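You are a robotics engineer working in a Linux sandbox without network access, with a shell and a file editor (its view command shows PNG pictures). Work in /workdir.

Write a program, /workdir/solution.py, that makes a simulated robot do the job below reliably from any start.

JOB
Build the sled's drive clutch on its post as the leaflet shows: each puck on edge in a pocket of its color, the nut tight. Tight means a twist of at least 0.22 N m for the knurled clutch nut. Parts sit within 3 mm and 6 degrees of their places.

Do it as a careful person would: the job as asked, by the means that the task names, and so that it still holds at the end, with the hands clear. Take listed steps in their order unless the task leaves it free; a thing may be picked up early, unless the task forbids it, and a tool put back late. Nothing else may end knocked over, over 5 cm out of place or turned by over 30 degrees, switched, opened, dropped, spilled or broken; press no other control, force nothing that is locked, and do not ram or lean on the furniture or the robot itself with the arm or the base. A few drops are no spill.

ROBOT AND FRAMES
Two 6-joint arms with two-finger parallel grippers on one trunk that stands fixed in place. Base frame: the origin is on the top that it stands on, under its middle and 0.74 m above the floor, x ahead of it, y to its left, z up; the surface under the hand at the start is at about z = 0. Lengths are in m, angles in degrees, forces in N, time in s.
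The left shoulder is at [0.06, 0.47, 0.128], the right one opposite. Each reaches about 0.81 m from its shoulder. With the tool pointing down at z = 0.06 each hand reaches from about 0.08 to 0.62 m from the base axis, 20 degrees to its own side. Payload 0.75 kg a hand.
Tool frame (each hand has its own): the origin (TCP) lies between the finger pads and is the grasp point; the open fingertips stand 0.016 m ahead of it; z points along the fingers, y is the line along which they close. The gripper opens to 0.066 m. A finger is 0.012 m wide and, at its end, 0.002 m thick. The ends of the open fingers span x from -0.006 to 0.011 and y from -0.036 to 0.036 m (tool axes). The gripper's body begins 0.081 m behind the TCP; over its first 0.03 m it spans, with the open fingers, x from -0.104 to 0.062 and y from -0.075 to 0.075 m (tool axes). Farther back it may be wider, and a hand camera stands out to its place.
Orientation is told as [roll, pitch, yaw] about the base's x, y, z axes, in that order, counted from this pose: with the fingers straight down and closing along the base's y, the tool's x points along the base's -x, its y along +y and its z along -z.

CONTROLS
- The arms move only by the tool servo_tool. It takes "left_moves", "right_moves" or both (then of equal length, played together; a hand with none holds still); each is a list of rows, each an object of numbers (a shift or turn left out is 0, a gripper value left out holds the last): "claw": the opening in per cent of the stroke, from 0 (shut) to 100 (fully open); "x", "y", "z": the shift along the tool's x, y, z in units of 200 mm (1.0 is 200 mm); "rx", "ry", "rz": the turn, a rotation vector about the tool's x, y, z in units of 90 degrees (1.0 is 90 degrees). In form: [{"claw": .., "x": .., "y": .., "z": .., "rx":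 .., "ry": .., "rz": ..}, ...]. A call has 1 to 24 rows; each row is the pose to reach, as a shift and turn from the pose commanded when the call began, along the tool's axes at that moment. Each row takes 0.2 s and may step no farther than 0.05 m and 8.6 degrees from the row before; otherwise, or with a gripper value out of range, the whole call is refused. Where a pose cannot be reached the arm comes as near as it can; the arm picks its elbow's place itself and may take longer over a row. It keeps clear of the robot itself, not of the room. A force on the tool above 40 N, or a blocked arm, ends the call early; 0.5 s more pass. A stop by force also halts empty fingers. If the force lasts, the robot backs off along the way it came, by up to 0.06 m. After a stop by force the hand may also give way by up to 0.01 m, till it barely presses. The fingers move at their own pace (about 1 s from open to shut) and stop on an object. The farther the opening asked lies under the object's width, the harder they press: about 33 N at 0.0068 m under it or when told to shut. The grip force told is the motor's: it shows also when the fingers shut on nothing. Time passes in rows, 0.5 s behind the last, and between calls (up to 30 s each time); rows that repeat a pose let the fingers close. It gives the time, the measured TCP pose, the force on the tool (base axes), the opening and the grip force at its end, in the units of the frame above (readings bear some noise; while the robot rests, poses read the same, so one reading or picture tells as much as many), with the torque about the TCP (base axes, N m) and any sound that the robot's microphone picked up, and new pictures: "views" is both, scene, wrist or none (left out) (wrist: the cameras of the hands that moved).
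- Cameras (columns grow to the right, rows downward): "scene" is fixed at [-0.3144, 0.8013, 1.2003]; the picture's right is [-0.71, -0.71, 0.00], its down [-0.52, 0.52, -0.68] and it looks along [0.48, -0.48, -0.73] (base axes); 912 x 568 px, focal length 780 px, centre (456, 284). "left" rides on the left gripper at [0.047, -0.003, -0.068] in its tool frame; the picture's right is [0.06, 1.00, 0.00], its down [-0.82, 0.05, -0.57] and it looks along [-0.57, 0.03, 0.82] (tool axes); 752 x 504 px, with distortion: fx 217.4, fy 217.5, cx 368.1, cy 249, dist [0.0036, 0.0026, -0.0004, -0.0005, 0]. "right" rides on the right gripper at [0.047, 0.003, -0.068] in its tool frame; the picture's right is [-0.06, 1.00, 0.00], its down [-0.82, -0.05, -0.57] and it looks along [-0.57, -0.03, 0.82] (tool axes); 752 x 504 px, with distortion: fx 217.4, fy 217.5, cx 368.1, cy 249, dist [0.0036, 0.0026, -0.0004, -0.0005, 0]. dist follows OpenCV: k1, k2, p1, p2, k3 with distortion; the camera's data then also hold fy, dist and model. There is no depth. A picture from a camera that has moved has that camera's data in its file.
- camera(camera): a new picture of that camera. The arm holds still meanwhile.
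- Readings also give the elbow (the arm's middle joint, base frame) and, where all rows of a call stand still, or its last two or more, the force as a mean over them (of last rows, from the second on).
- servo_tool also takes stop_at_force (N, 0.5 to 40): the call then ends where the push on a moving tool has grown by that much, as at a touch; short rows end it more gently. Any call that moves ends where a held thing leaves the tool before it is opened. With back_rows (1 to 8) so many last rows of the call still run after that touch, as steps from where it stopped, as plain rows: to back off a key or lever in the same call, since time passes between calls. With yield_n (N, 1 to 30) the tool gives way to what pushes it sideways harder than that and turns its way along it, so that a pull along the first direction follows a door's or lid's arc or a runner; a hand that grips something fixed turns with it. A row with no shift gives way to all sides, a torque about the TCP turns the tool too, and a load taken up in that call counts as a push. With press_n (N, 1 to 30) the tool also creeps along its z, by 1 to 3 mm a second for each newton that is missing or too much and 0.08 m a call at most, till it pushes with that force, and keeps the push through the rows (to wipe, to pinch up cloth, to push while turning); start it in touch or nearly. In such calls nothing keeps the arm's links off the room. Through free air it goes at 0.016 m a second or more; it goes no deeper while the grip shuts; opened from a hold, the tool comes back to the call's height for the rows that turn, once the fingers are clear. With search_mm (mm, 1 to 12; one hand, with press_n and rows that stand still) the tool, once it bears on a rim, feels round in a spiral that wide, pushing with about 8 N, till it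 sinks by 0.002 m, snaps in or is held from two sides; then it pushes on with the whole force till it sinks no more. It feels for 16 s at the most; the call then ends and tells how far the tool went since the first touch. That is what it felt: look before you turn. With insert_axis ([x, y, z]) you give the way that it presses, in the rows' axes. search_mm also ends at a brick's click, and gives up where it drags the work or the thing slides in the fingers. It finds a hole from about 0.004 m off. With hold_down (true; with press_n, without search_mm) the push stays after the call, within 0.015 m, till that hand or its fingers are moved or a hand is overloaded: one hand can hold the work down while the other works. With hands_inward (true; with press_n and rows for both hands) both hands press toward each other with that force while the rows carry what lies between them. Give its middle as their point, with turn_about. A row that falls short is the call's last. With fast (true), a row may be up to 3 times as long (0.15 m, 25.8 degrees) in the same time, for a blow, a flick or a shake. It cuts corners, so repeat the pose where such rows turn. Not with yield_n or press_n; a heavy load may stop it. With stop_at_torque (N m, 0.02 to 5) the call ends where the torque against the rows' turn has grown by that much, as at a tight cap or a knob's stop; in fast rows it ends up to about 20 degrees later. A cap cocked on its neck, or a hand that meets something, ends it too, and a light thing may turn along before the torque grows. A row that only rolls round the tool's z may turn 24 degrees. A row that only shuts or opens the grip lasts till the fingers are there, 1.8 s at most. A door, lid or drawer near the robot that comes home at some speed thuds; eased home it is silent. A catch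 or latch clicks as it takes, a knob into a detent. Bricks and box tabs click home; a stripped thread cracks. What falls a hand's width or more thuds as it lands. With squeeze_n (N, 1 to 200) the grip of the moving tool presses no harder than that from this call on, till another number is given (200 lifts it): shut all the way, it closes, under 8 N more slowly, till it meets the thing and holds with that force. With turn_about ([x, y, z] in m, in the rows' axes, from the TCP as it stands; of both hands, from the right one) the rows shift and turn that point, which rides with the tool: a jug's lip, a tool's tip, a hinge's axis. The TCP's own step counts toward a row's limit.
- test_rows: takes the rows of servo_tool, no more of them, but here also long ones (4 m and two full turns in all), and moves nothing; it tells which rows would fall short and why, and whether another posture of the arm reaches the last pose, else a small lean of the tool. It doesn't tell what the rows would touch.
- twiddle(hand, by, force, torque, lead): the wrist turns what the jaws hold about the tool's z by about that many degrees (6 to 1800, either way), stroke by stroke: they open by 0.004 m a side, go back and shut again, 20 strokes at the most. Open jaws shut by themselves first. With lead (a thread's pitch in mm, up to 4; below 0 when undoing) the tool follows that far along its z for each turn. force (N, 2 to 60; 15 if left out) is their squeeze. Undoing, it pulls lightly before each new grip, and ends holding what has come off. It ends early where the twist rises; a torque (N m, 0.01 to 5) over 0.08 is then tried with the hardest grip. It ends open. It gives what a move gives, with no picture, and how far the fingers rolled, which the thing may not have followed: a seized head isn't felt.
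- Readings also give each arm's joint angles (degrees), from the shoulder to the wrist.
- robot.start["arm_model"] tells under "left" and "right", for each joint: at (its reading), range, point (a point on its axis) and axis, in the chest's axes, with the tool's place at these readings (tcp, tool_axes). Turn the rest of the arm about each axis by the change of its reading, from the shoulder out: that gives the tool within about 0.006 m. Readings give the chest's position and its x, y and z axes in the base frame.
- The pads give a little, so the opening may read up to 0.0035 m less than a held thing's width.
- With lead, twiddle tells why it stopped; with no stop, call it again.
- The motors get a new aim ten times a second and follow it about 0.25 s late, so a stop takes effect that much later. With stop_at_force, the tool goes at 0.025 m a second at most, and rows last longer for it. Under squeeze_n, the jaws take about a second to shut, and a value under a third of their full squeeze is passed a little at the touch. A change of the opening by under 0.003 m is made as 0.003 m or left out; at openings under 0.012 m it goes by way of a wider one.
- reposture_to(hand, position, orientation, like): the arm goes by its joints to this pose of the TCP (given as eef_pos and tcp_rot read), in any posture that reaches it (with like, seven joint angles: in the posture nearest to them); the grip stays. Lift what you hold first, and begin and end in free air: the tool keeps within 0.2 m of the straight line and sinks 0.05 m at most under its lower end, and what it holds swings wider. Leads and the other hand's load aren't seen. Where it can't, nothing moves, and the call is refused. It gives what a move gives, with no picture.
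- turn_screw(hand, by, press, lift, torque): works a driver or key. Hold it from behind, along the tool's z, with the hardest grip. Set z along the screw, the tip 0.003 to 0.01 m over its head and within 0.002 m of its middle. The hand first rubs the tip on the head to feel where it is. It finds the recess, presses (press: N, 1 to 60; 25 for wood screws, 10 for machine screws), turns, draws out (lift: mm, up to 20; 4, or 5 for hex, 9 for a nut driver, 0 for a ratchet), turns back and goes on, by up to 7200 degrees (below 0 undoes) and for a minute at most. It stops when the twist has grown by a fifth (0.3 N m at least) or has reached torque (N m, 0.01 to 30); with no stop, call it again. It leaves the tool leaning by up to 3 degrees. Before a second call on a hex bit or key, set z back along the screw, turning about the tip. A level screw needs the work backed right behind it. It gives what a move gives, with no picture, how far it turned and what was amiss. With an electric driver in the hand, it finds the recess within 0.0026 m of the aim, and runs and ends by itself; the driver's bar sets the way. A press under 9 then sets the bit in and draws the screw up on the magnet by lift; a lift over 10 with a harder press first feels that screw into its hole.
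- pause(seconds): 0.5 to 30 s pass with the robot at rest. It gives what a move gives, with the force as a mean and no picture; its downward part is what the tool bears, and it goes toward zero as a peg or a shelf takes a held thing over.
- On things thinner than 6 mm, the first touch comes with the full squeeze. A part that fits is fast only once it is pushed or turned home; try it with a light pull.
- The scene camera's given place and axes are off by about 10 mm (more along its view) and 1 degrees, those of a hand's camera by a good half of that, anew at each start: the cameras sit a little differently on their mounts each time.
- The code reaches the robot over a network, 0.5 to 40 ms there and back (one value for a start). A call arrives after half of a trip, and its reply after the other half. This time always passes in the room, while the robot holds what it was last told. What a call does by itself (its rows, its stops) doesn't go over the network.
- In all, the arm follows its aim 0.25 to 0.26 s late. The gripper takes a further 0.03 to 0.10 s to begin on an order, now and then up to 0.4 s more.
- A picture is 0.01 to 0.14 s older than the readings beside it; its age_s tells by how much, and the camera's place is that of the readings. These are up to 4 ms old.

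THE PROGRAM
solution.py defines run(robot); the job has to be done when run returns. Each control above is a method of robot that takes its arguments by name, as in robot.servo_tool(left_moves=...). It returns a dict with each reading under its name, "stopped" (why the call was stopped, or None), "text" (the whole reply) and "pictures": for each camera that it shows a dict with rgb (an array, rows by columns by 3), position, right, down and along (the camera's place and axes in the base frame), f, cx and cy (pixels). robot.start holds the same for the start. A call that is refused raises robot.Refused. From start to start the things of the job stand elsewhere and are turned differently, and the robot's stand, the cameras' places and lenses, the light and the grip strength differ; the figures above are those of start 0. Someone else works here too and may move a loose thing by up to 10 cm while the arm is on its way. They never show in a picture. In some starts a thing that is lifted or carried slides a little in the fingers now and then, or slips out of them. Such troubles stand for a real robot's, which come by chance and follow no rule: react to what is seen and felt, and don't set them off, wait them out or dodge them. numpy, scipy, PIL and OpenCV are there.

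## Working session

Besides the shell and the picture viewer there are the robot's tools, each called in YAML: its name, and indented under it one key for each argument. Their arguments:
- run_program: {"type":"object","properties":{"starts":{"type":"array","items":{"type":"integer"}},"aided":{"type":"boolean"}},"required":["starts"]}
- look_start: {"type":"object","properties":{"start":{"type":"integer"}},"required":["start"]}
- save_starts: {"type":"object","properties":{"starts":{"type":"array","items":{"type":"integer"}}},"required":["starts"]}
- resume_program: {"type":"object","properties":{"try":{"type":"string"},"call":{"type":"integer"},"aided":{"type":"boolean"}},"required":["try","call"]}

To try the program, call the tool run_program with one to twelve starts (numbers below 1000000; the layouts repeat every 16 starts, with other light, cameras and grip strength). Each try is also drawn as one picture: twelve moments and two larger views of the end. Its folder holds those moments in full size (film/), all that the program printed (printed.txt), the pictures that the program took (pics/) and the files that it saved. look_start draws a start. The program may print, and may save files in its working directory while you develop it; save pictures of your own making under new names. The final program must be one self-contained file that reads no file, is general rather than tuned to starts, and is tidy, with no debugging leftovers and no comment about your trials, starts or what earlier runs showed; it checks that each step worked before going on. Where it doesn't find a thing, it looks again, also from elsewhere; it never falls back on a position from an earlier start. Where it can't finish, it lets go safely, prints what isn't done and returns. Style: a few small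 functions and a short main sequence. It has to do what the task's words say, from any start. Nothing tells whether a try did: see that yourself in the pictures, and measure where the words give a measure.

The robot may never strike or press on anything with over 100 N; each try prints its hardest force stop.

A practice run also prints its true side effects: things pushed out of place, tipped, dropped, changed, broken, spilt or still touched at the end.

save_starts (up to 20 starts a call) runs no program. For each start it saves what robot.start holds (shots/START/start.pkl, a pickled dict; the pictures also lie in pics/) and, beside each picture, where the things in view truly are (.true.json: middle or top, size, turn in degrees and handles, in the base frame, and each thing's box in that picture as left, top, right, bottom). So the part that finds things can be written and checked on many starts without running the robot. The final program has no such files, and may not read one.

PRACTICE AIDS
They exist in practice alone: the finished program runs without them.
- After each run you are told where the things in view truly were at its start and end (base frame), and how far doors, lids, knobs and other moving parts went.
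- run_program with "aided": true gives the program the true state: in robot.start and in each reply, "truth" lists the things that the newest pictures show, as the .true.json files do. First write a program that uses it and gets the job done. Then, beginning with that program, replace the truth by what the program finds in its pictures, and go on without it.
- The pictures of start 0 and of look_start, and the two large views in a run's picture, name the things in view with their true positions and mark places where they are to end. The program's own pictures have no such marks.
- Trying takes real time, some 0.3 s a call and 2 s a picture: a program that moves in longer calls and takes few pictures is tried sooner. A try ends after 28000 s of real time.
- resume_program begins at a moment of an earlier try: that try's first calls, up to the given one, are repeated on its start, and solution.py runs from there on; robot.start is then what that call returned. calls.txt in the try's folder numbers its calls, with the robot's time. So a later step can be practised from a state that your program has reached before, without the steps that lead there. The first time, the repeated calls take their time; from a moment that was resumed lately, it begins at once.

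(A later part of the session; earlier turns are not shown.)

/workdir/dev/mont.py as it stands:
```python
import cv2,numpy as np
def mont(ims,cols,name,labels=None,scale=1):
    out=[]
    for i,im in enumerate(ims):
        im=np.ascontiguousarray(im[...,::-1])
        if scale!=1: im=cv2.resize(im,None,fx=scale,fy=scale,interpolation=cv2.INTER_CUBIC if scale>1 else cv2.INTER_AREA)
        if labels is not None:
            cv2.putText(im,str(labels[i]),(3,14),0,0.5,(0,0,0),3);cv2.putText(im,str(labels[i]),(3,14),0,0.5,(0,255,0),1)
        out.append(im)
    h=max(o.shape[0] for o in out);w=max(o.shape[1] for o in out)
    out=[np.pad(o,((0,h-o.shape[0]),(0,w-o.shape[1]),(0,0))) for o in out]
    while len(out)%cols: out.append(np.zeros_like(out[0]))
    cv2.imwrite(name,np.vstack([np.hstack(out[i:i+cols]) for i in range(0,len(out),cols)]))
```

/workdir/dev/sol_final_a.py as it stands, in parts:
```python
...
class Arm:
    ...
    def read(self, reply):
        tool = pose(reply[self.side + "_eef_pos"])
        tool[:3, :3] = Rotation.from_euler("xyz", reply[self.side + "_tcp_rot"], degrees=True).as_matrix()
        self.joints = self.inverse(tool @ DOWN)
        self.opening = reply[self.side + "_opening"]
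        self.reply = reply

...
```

View /workdir/v/open.png

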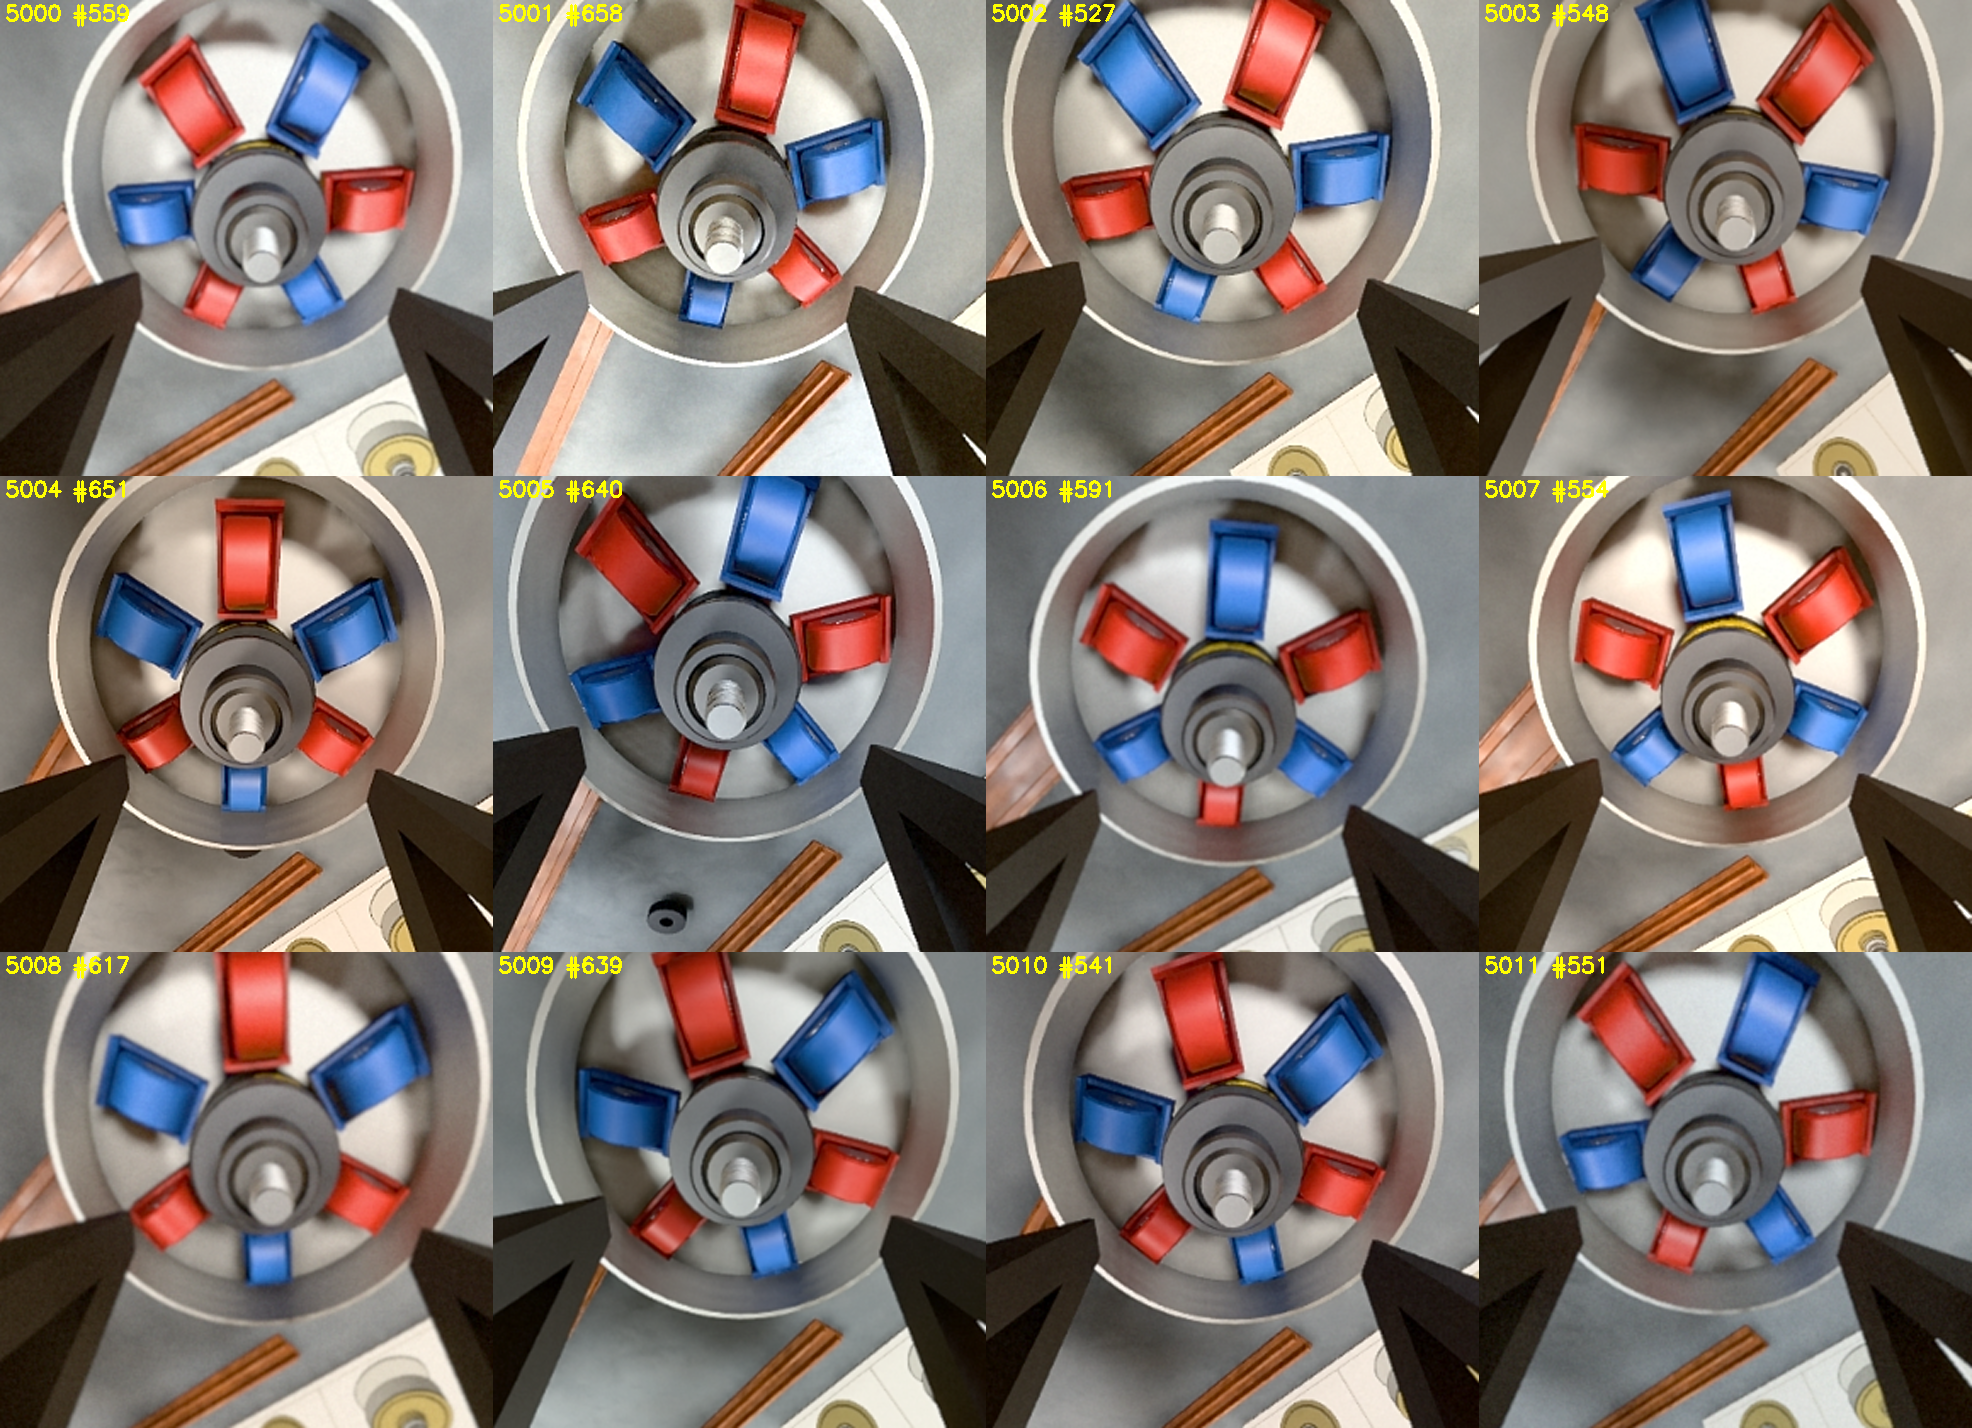

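```bash
cd /workdir && cmp solution.py dev/sol_final_a.py && echo "solution.py == tested final build" && wc -l solution.py && python -c "import ast;ast.parse(open('solution.py').read());print('parses')" && grep -n -E "open\(|pickle|np\.load|imread|imwrite|truth|LOG" solution.py; ls -d */ | head -30; cat dev/open_view.py
```

```text
solution.py == tested final build
1639 solution.py
parses
__pycache__/
dev/
pics/
runs/
shots/
start0/
v/
import sys,glob,json,os,cv2,numpy as np
from mont import mont
ims=[]
for d in sorted(glob.glob('/workdir/runs/%s_*'%sys.argv[1])):
    fs=sorted(glob.glob(d+'/pics/*_left.png'),key=lambda f:int(os.path.basename(f).split('_')[0]))
    last=json.load(open(fs[-1][:-4]+'.json'));p=np.array(last['position'])
    for f in fs[::-1]:
        j=json.load(open(f[:-4]+'.json'))
        if np.linalg.norm(np.array(j['position'])-p)>.03: continue
        im=cv2.imread(f).astype(int);c=im[40:330,230:520]
        blue=((c[...,0]>1.35*c[...,2]+10)).sum()
        if blue>1200: break
    im=cv2.resize(np.uint8(255*(im[50:330,225:515]/255)**.8),None,fx=1.7,fy=1.7,interpolation=cv2.INTER_CUBIC)[...,::-1].copy()
    cv2.putText(im,d[-4:]+' #'+os.path.basename(f)[:3],(5,20),0,.7,(255,255,0),2);ims.append(im)
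mont(ims,4,'/workdir/v/open.png')
```

```bash
cd /workdir && for d in runs/048_*; do echo "== $d"; cat $d/printed.txt | cut -c1-200; done; ls runs/048_*5010*; wc -l runs/048_*5010*/calls.txt; ls runs/048_*5010*/pics/*.png | wc -l; cat dev/mont.py
```

```text
== runs/048_start5000
Mishap: the white thrust washer has caught on the post
Mishap: the clutch cover isn't where it was
The clutch is built; its nut took a twist of 0.35 N m, as read at the wrist.
== runs/048_start5001
Mishap: the red puck isn't between the fingers
The clutch is built; its nut took a twist of 0.40 N m, as read at the wrist.
== runs/048_start5002
Mishap: the black spring seat isn't where it was
The clutch is built; its nut took a twist of 0.39 N m, as read at the wrist.
== runs/048_start5003
The clutch is built; its nut took a twist of 0.36 N m, as read at the wrist.
== runs/048_start5004
Mishap: the steel washer has caught on the post
The clutch is built; its nut took a twist of 0.39 N m, as read at the wrist.
== runs/048_start5005
The clutch is built; its nut took a twist of 0.40 N m, as read at the wrist.
== runs/048_start5006
Mishap: the white thrust washer has caught on the post
The clutch is built; its nut took a twist of 0.38 N m, as read at the wrist.
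== runs/048_start5007
Mishap: the steel washer has caught on the post
The clutch is built; its nut took a twist of 0.39 N m, as read at the wrist.
== runs/048_start5008
Mishap: the white thrust washer isn't where it was
The clutch is built; its nut took a twist of 0.39 N m, as read at the wrist.
== runs/048_start5009
The clutch is built; its nut took a twist of 0.36 N m, as read at the wrist.
== runs/048_start5010
Mishap: the steel washer doesn't show in the fingers
Mishap: the steel washer doesn't go down
The clutch is built; its nut took a twist of 0.33 N m, as read at the wrist.
== runs/048_start5011
The clutch is built; its nut took a twist of 0.41 N m, as read at the wrist.
calls.txt
film
film.png
pics
printed.txt
solution.py
863 runs/048_start5010/calls.txt
111
import cv2,numpy as np
def mont(ims,cols,name,labels=None,scale=1):
    out=[]
    for i,im in enumerate(ims):
        im=np.ascontiguousarray(im[...,::-1])
        if scale!=1: im=cv2.resize(im,None,fx=scale,fy=scale,interpolation=cv2.INTER_CUBIC if scale>1 else cv2.INTER_AREA)
        if labels is not None:
            cv2.putText(im,str(labels[i]),(3,14),0,0.5,(0,0,0),3);cv2.putText(im,str(labels[i]),(3,14),0,0.5,(0,255,0),1)
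        out.append(im)
    h=max(o.shape[0] for o in out);w=max(o.shape[1] for o in out)
    out=[np.pad(o,((0,h-o.shape[0]),(0,w-o.shape[1]),(0,0))) for o in out]
    while len(out)%cols: out.append(np.zeros_like(out[0]))
    cv2.imwrite(name,np.vstack([np.hstack(out[i:i+cols]) for i in range(0,len(out),cols)]))
```

```bash
cd /workdir && grep -n "doesn't show in the fingers\|doesn't go down" solution.py; d=$(ls -d runs/048_*5010*); head -5 $d/calls.txt | cut -c1-300; ls $d/pics/*.png | xargs -n1 basename | tr '\n' ' '
```

```text
1237:        raise Mishap(f"the {part.name} doesn't show in the fingers")
1451:        raise Mishap(f"the {step.part.name} doesn't go down")
1 0.8 s reposture_to
2 1.5 s reposture_to
3 6.4 s servo_tool
4 9.6 s servo_tool
5 9.6 s camera
000_left.png 000_right.png 000_scene.png 006_right.png 009_right.png 011_right.png 013_right.png 016_right.png 020_left.png 022_left.png 025_left.png 027_left.png 029_left.png 032_left.png 036_left.png 039_left.png 043_left.png 046_left.png 050_left.png 054_left.png 063_left.png 065_left.png 069_left.png 076_left.png 080_left.png 103_left.png 116_left.png 119_left.png 122_left.png 127_left.png 131_left.png 142_left.png 144_left.png 149_left.png 156_left.png 160_right.png 185_left.png 200_left.png 202_left.png 204_left.png 209_left.png 213_left.png 220_left.png 222_left.png 228_left.png 234_left.png 239_right.png 263_left.png 278_left.png 280_left.png 283_left.png 288_left.png 291_left.png 300_left.png 302_left.png 314_left.png 317_left.png 330_left.png 332_left.png 340_left.png 344_left.png 353_left.png 355_left.png 364_left.png 369_right.png 393_left.png 402_left.png 404_left.png 413_left.png 418_right.png 442_left.png 450_left.png 452_left.png 464_left.png 469_right.png 492_left.png 500_left.png 502_left.png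 515_left.png 518_left.png 527_left.png 529_left.png 535_left.png 541_left.png 544_left.png 553_left.png 555_left.png 559_left.png 566_left.png 570_right.png 593_left.png 606_left.png 608_left.png 612_left.png 616_left.png 632_left.png 644_left.png 646_left.png 649_left.png 654_left.png 670_left.png 682_left.png 684_left.png 688_left.png 694_left.png 697_left.png 706_left.png 708_left.png 712_left.png 717_left.png 923_left.png 
```

```bash
cd /workdir && sed -n 1215,1242p solution.py && sed -n 1425,1475p solution.py && cd dev && python - <<'E'
import cv2,numpy as np
from mont import mont
d='/workdir/runs/048_start5010/pics/'
ns=['670','682','684','688','694','697','706','708','712','717','923']
ims=[cv2.imread(d+n+'_left.png')[...,::-1] for n in ['649','654']+ns[:-1]]
ims=[im[40:440,170:570] for im in ims]
mont(ims,4,'/workdir/v/s5010.png',labels=['649','654']+ns[:-1],scale=1.1)
E
```

```text
def closes_on(arm, thing):
    arm.set_jaws(0)
    return abs(arm.opening - thing.width + 1.2 * MM) < 3.5 * MM


def check_hold(arm, view, most_swing=90, covers=()):
    """Measures anew how the part sits in the fingers: it may have slid, or swung about the line between them."""
    held, part, fits = arm.held, arm.held.part, []
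    view, frame = view.showing(part), view.hand @ pose(held.middle)
    shifts = grid((8 * MM, 0.7 * MM), (0, 1), (15 * MM, MM)) @ view.hand[:3, :3].T
    for swing in sorted(range(-most_swing, most_swing + 1, 15), key=abs):
        guess = frame @ about(1, swing * DEG) @ inv(frame) @ view.hand @ held.place
        place, match = fit(view, part.outline, guess, frame, [4 * MM, 0.7 * MM, 4 * MM, DEG, 5 * DEG, DEG],
                           best_shift(view, part.outline, guess, shifts, covers, toll=25)[0], covers)
        fits.append(Thing(part, place, match))
        fits[-1].match -= (swing != 0) * (0.06 + 0.1 * is_side_on(view, fits[-1]))
        if fits[0].match > 0.5 or abs(held.place[1, 2]) > 0.5:
            break
    seen = max(fits, key=lambda thing: thing.match)
    if seen.match < (0.15 if part in PUCKS else 0.28) or not arm.holds:     # a puck fades into its pocket's colour
        raise Mishap(f"the {part.name} doesn't show in the fingers")
    held.place = inv(view.hand) @ seen.place


def let_go(arm, margin, height):
    """Opens the fingers by a margin and lifts them to a height."""
            sight_stack(bench, view, step.rim, doubt)
    arc = (step.rim - arm.shoulder[2]) / norm((bench.post.spot - arm.shoulder)[:2])     # of the dip that follows
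    arm.settle(at(step.rim + 5 * MM, -8 * MM * arc * is_ring), 0.5 * MM)


def lowest_height(bench, step, at, overshoot):
    """To which the held part is lowered: to just under its seat, unless the fingertips would meet something first."""
    return max(step.seat - overshoot, step.lowest - at(0)[2, 3] + bench.post.place[2, 3])


def thread(bench, step, at):
    """Lowers the held ring over the rim and down the post. A thin one would bind in the fingers, so it slides down."""
    arm = bench.left
    bring_to_rim(bench, step, at)
    before, lowest = arm.held.place, lowest_height(bench, step, at, 3 * MM)
    entered = at(max(lowest, step.rim - (20 if step.part.wide else 11) * MM))
    arm.dip_to(entered)
    view = arm.look()
    check_hold(arm, view, 15, bench.stack[:1])
    most_swing = (30 if step.part is STEEL_WASHER else 9) * DEG      # that washer is led to its seat, which levels it
    if angle_between(arm.held.place[:3, 2], before[:3, 2]) > most_swing or arm.hand[2, 3] > entered[2, 3] + 8 * MM:
        raise Mishap(f"the {step.part.name} has caught on the post")
    arm.held.place = before
    if lowest < step.rim - 14 * MM:
        arm.move(at(lowest), step=4 * MM, touching=True)
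    if arm.hand[2, 3] > at(max(lowest, step.seat) + 8 * MM)[2, 3]:
        raise Mishap(f"the {step.part.name} doesn't go down")
    let_go(arm, 0.013, OVER_POST + 0.01)


def sink_puck(bench, step, at):
    """Lowers the held puck into its pocket and lets go of it; if it meets the pocket's wall, it is lined up again."""
    arm = bench.left
    for _ in range(4):
        bring_to_rim(bench, step, at)
        lowest = lowest_height(bench, step, at, MM)
        arm.dip_to(at(lowest))
        if arm.hand[2, 3] < at(max(lowest + 2 * MM, step.seat + 5 * MM))[2, 3]:
            return let_go(arm, 9 * MM, OVER_POST)
        arm.move(at(OVER_POST), step=8 * MM)
    raise Mishap(f"the {step.part.name} doesn't go into its pocket")


def shows_crown(view, part, seat):
    """Whether a puck's top shows over the far wall of its pocket, and ends there; its other edges are faint."""
    away = np.sign(seat[:3, 2] @ (seat[:3, 3] - view.eye))
    crown = circle(13.5 * MM, away * np.array([[5], [12]]) * MM, np.linspace(70, 110, 5) * DEG)
    on_it, beyond = np.mean(view.colours(carry(seat, crown))[0] == part.colour, 1)
    return on_it > 0.3 and beyond < 0.3
```

View /workdir/v/s5010.png

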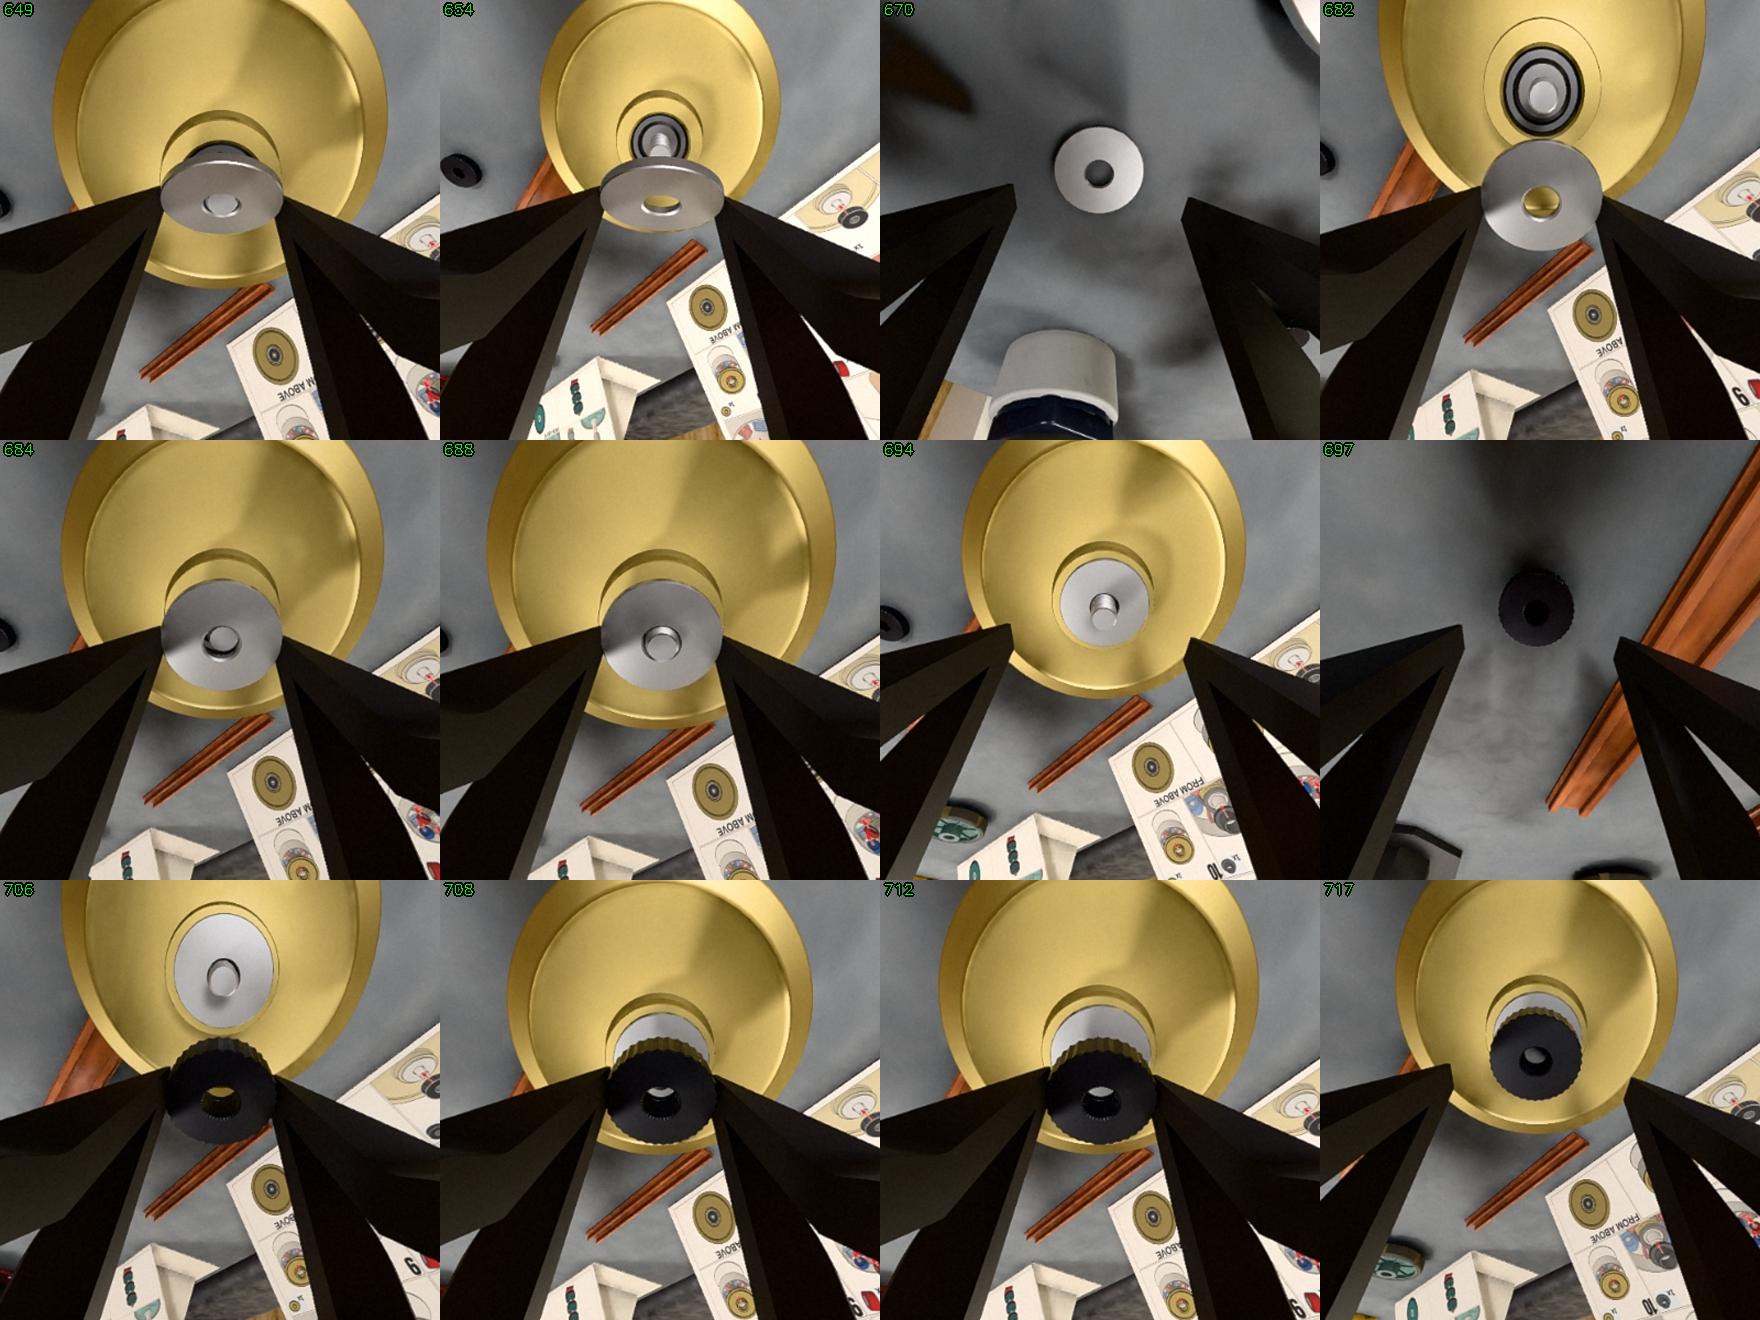

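```bash
cd /workdir/dev && python - <<'E'
import cv2,numpy as np
from mont import mont
d='/workdir/runs/048_start5010/pics/'
ns=['566','593','606','608','612','616','632','644']
ims=[cv2.imread(d+n+'_left.png')[...,::-1][40:440,170:570] for n in ns]
mont(ims,4,'/workdir/v/s5010b.png',labels=ns,scale=1.1)
E
cd /workdir; grep -n -i "left the tool\|leaves\|thud\|slip" runs/048_*/calls.txt | head
```

```text
(no output)
```

View /workdir/v/s5010b.png

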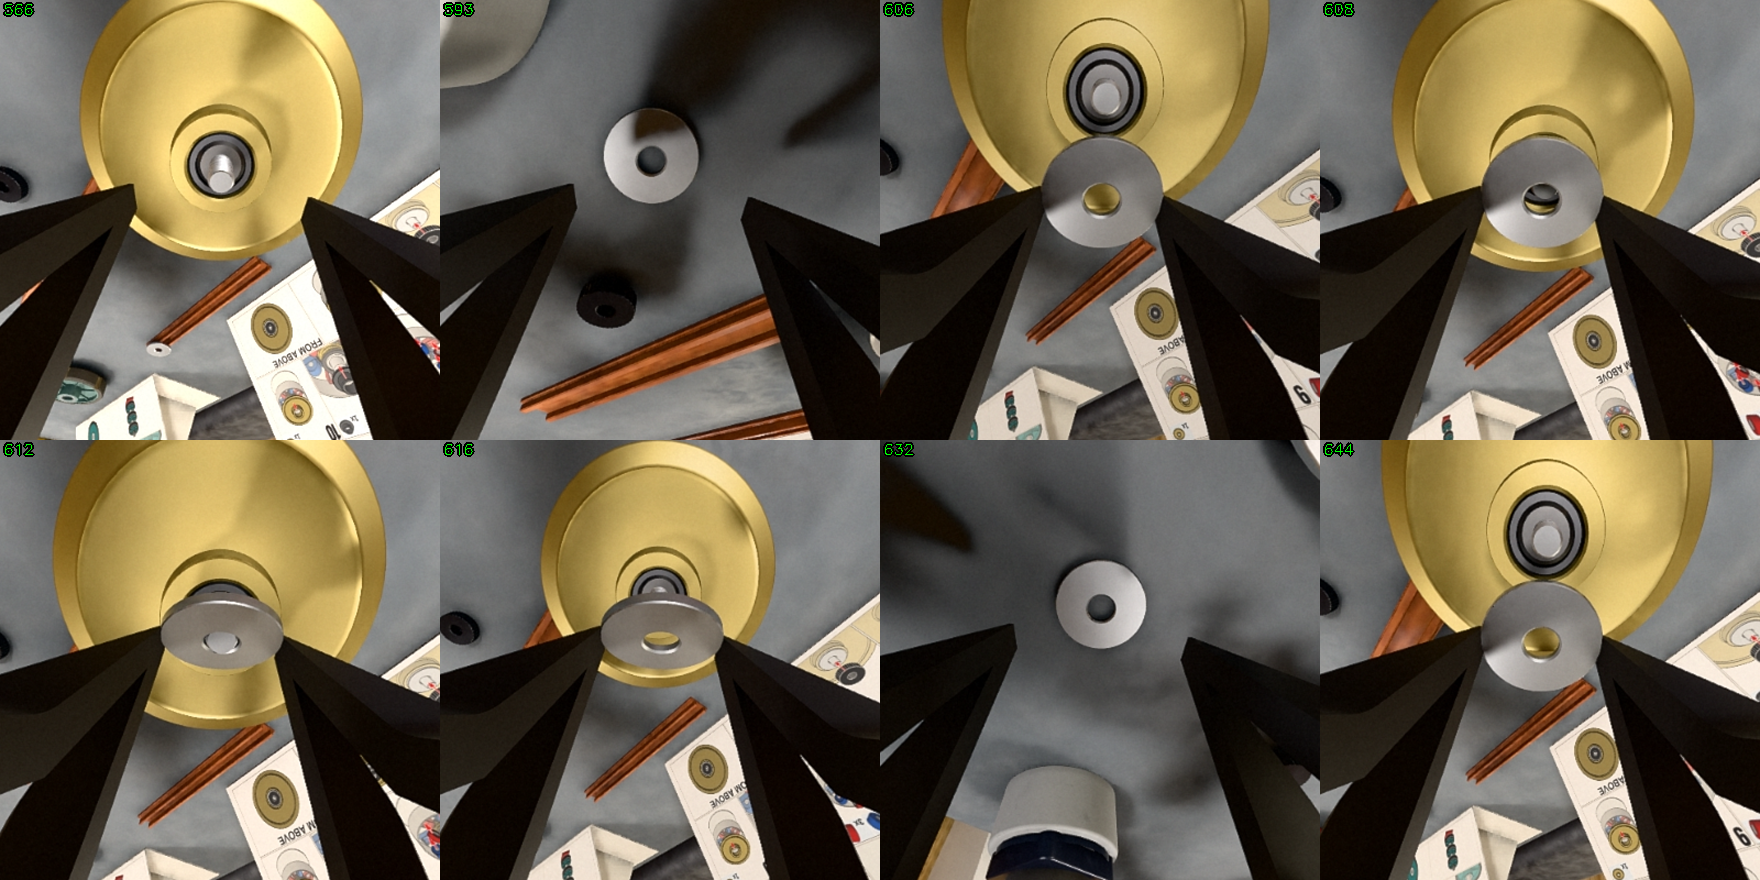

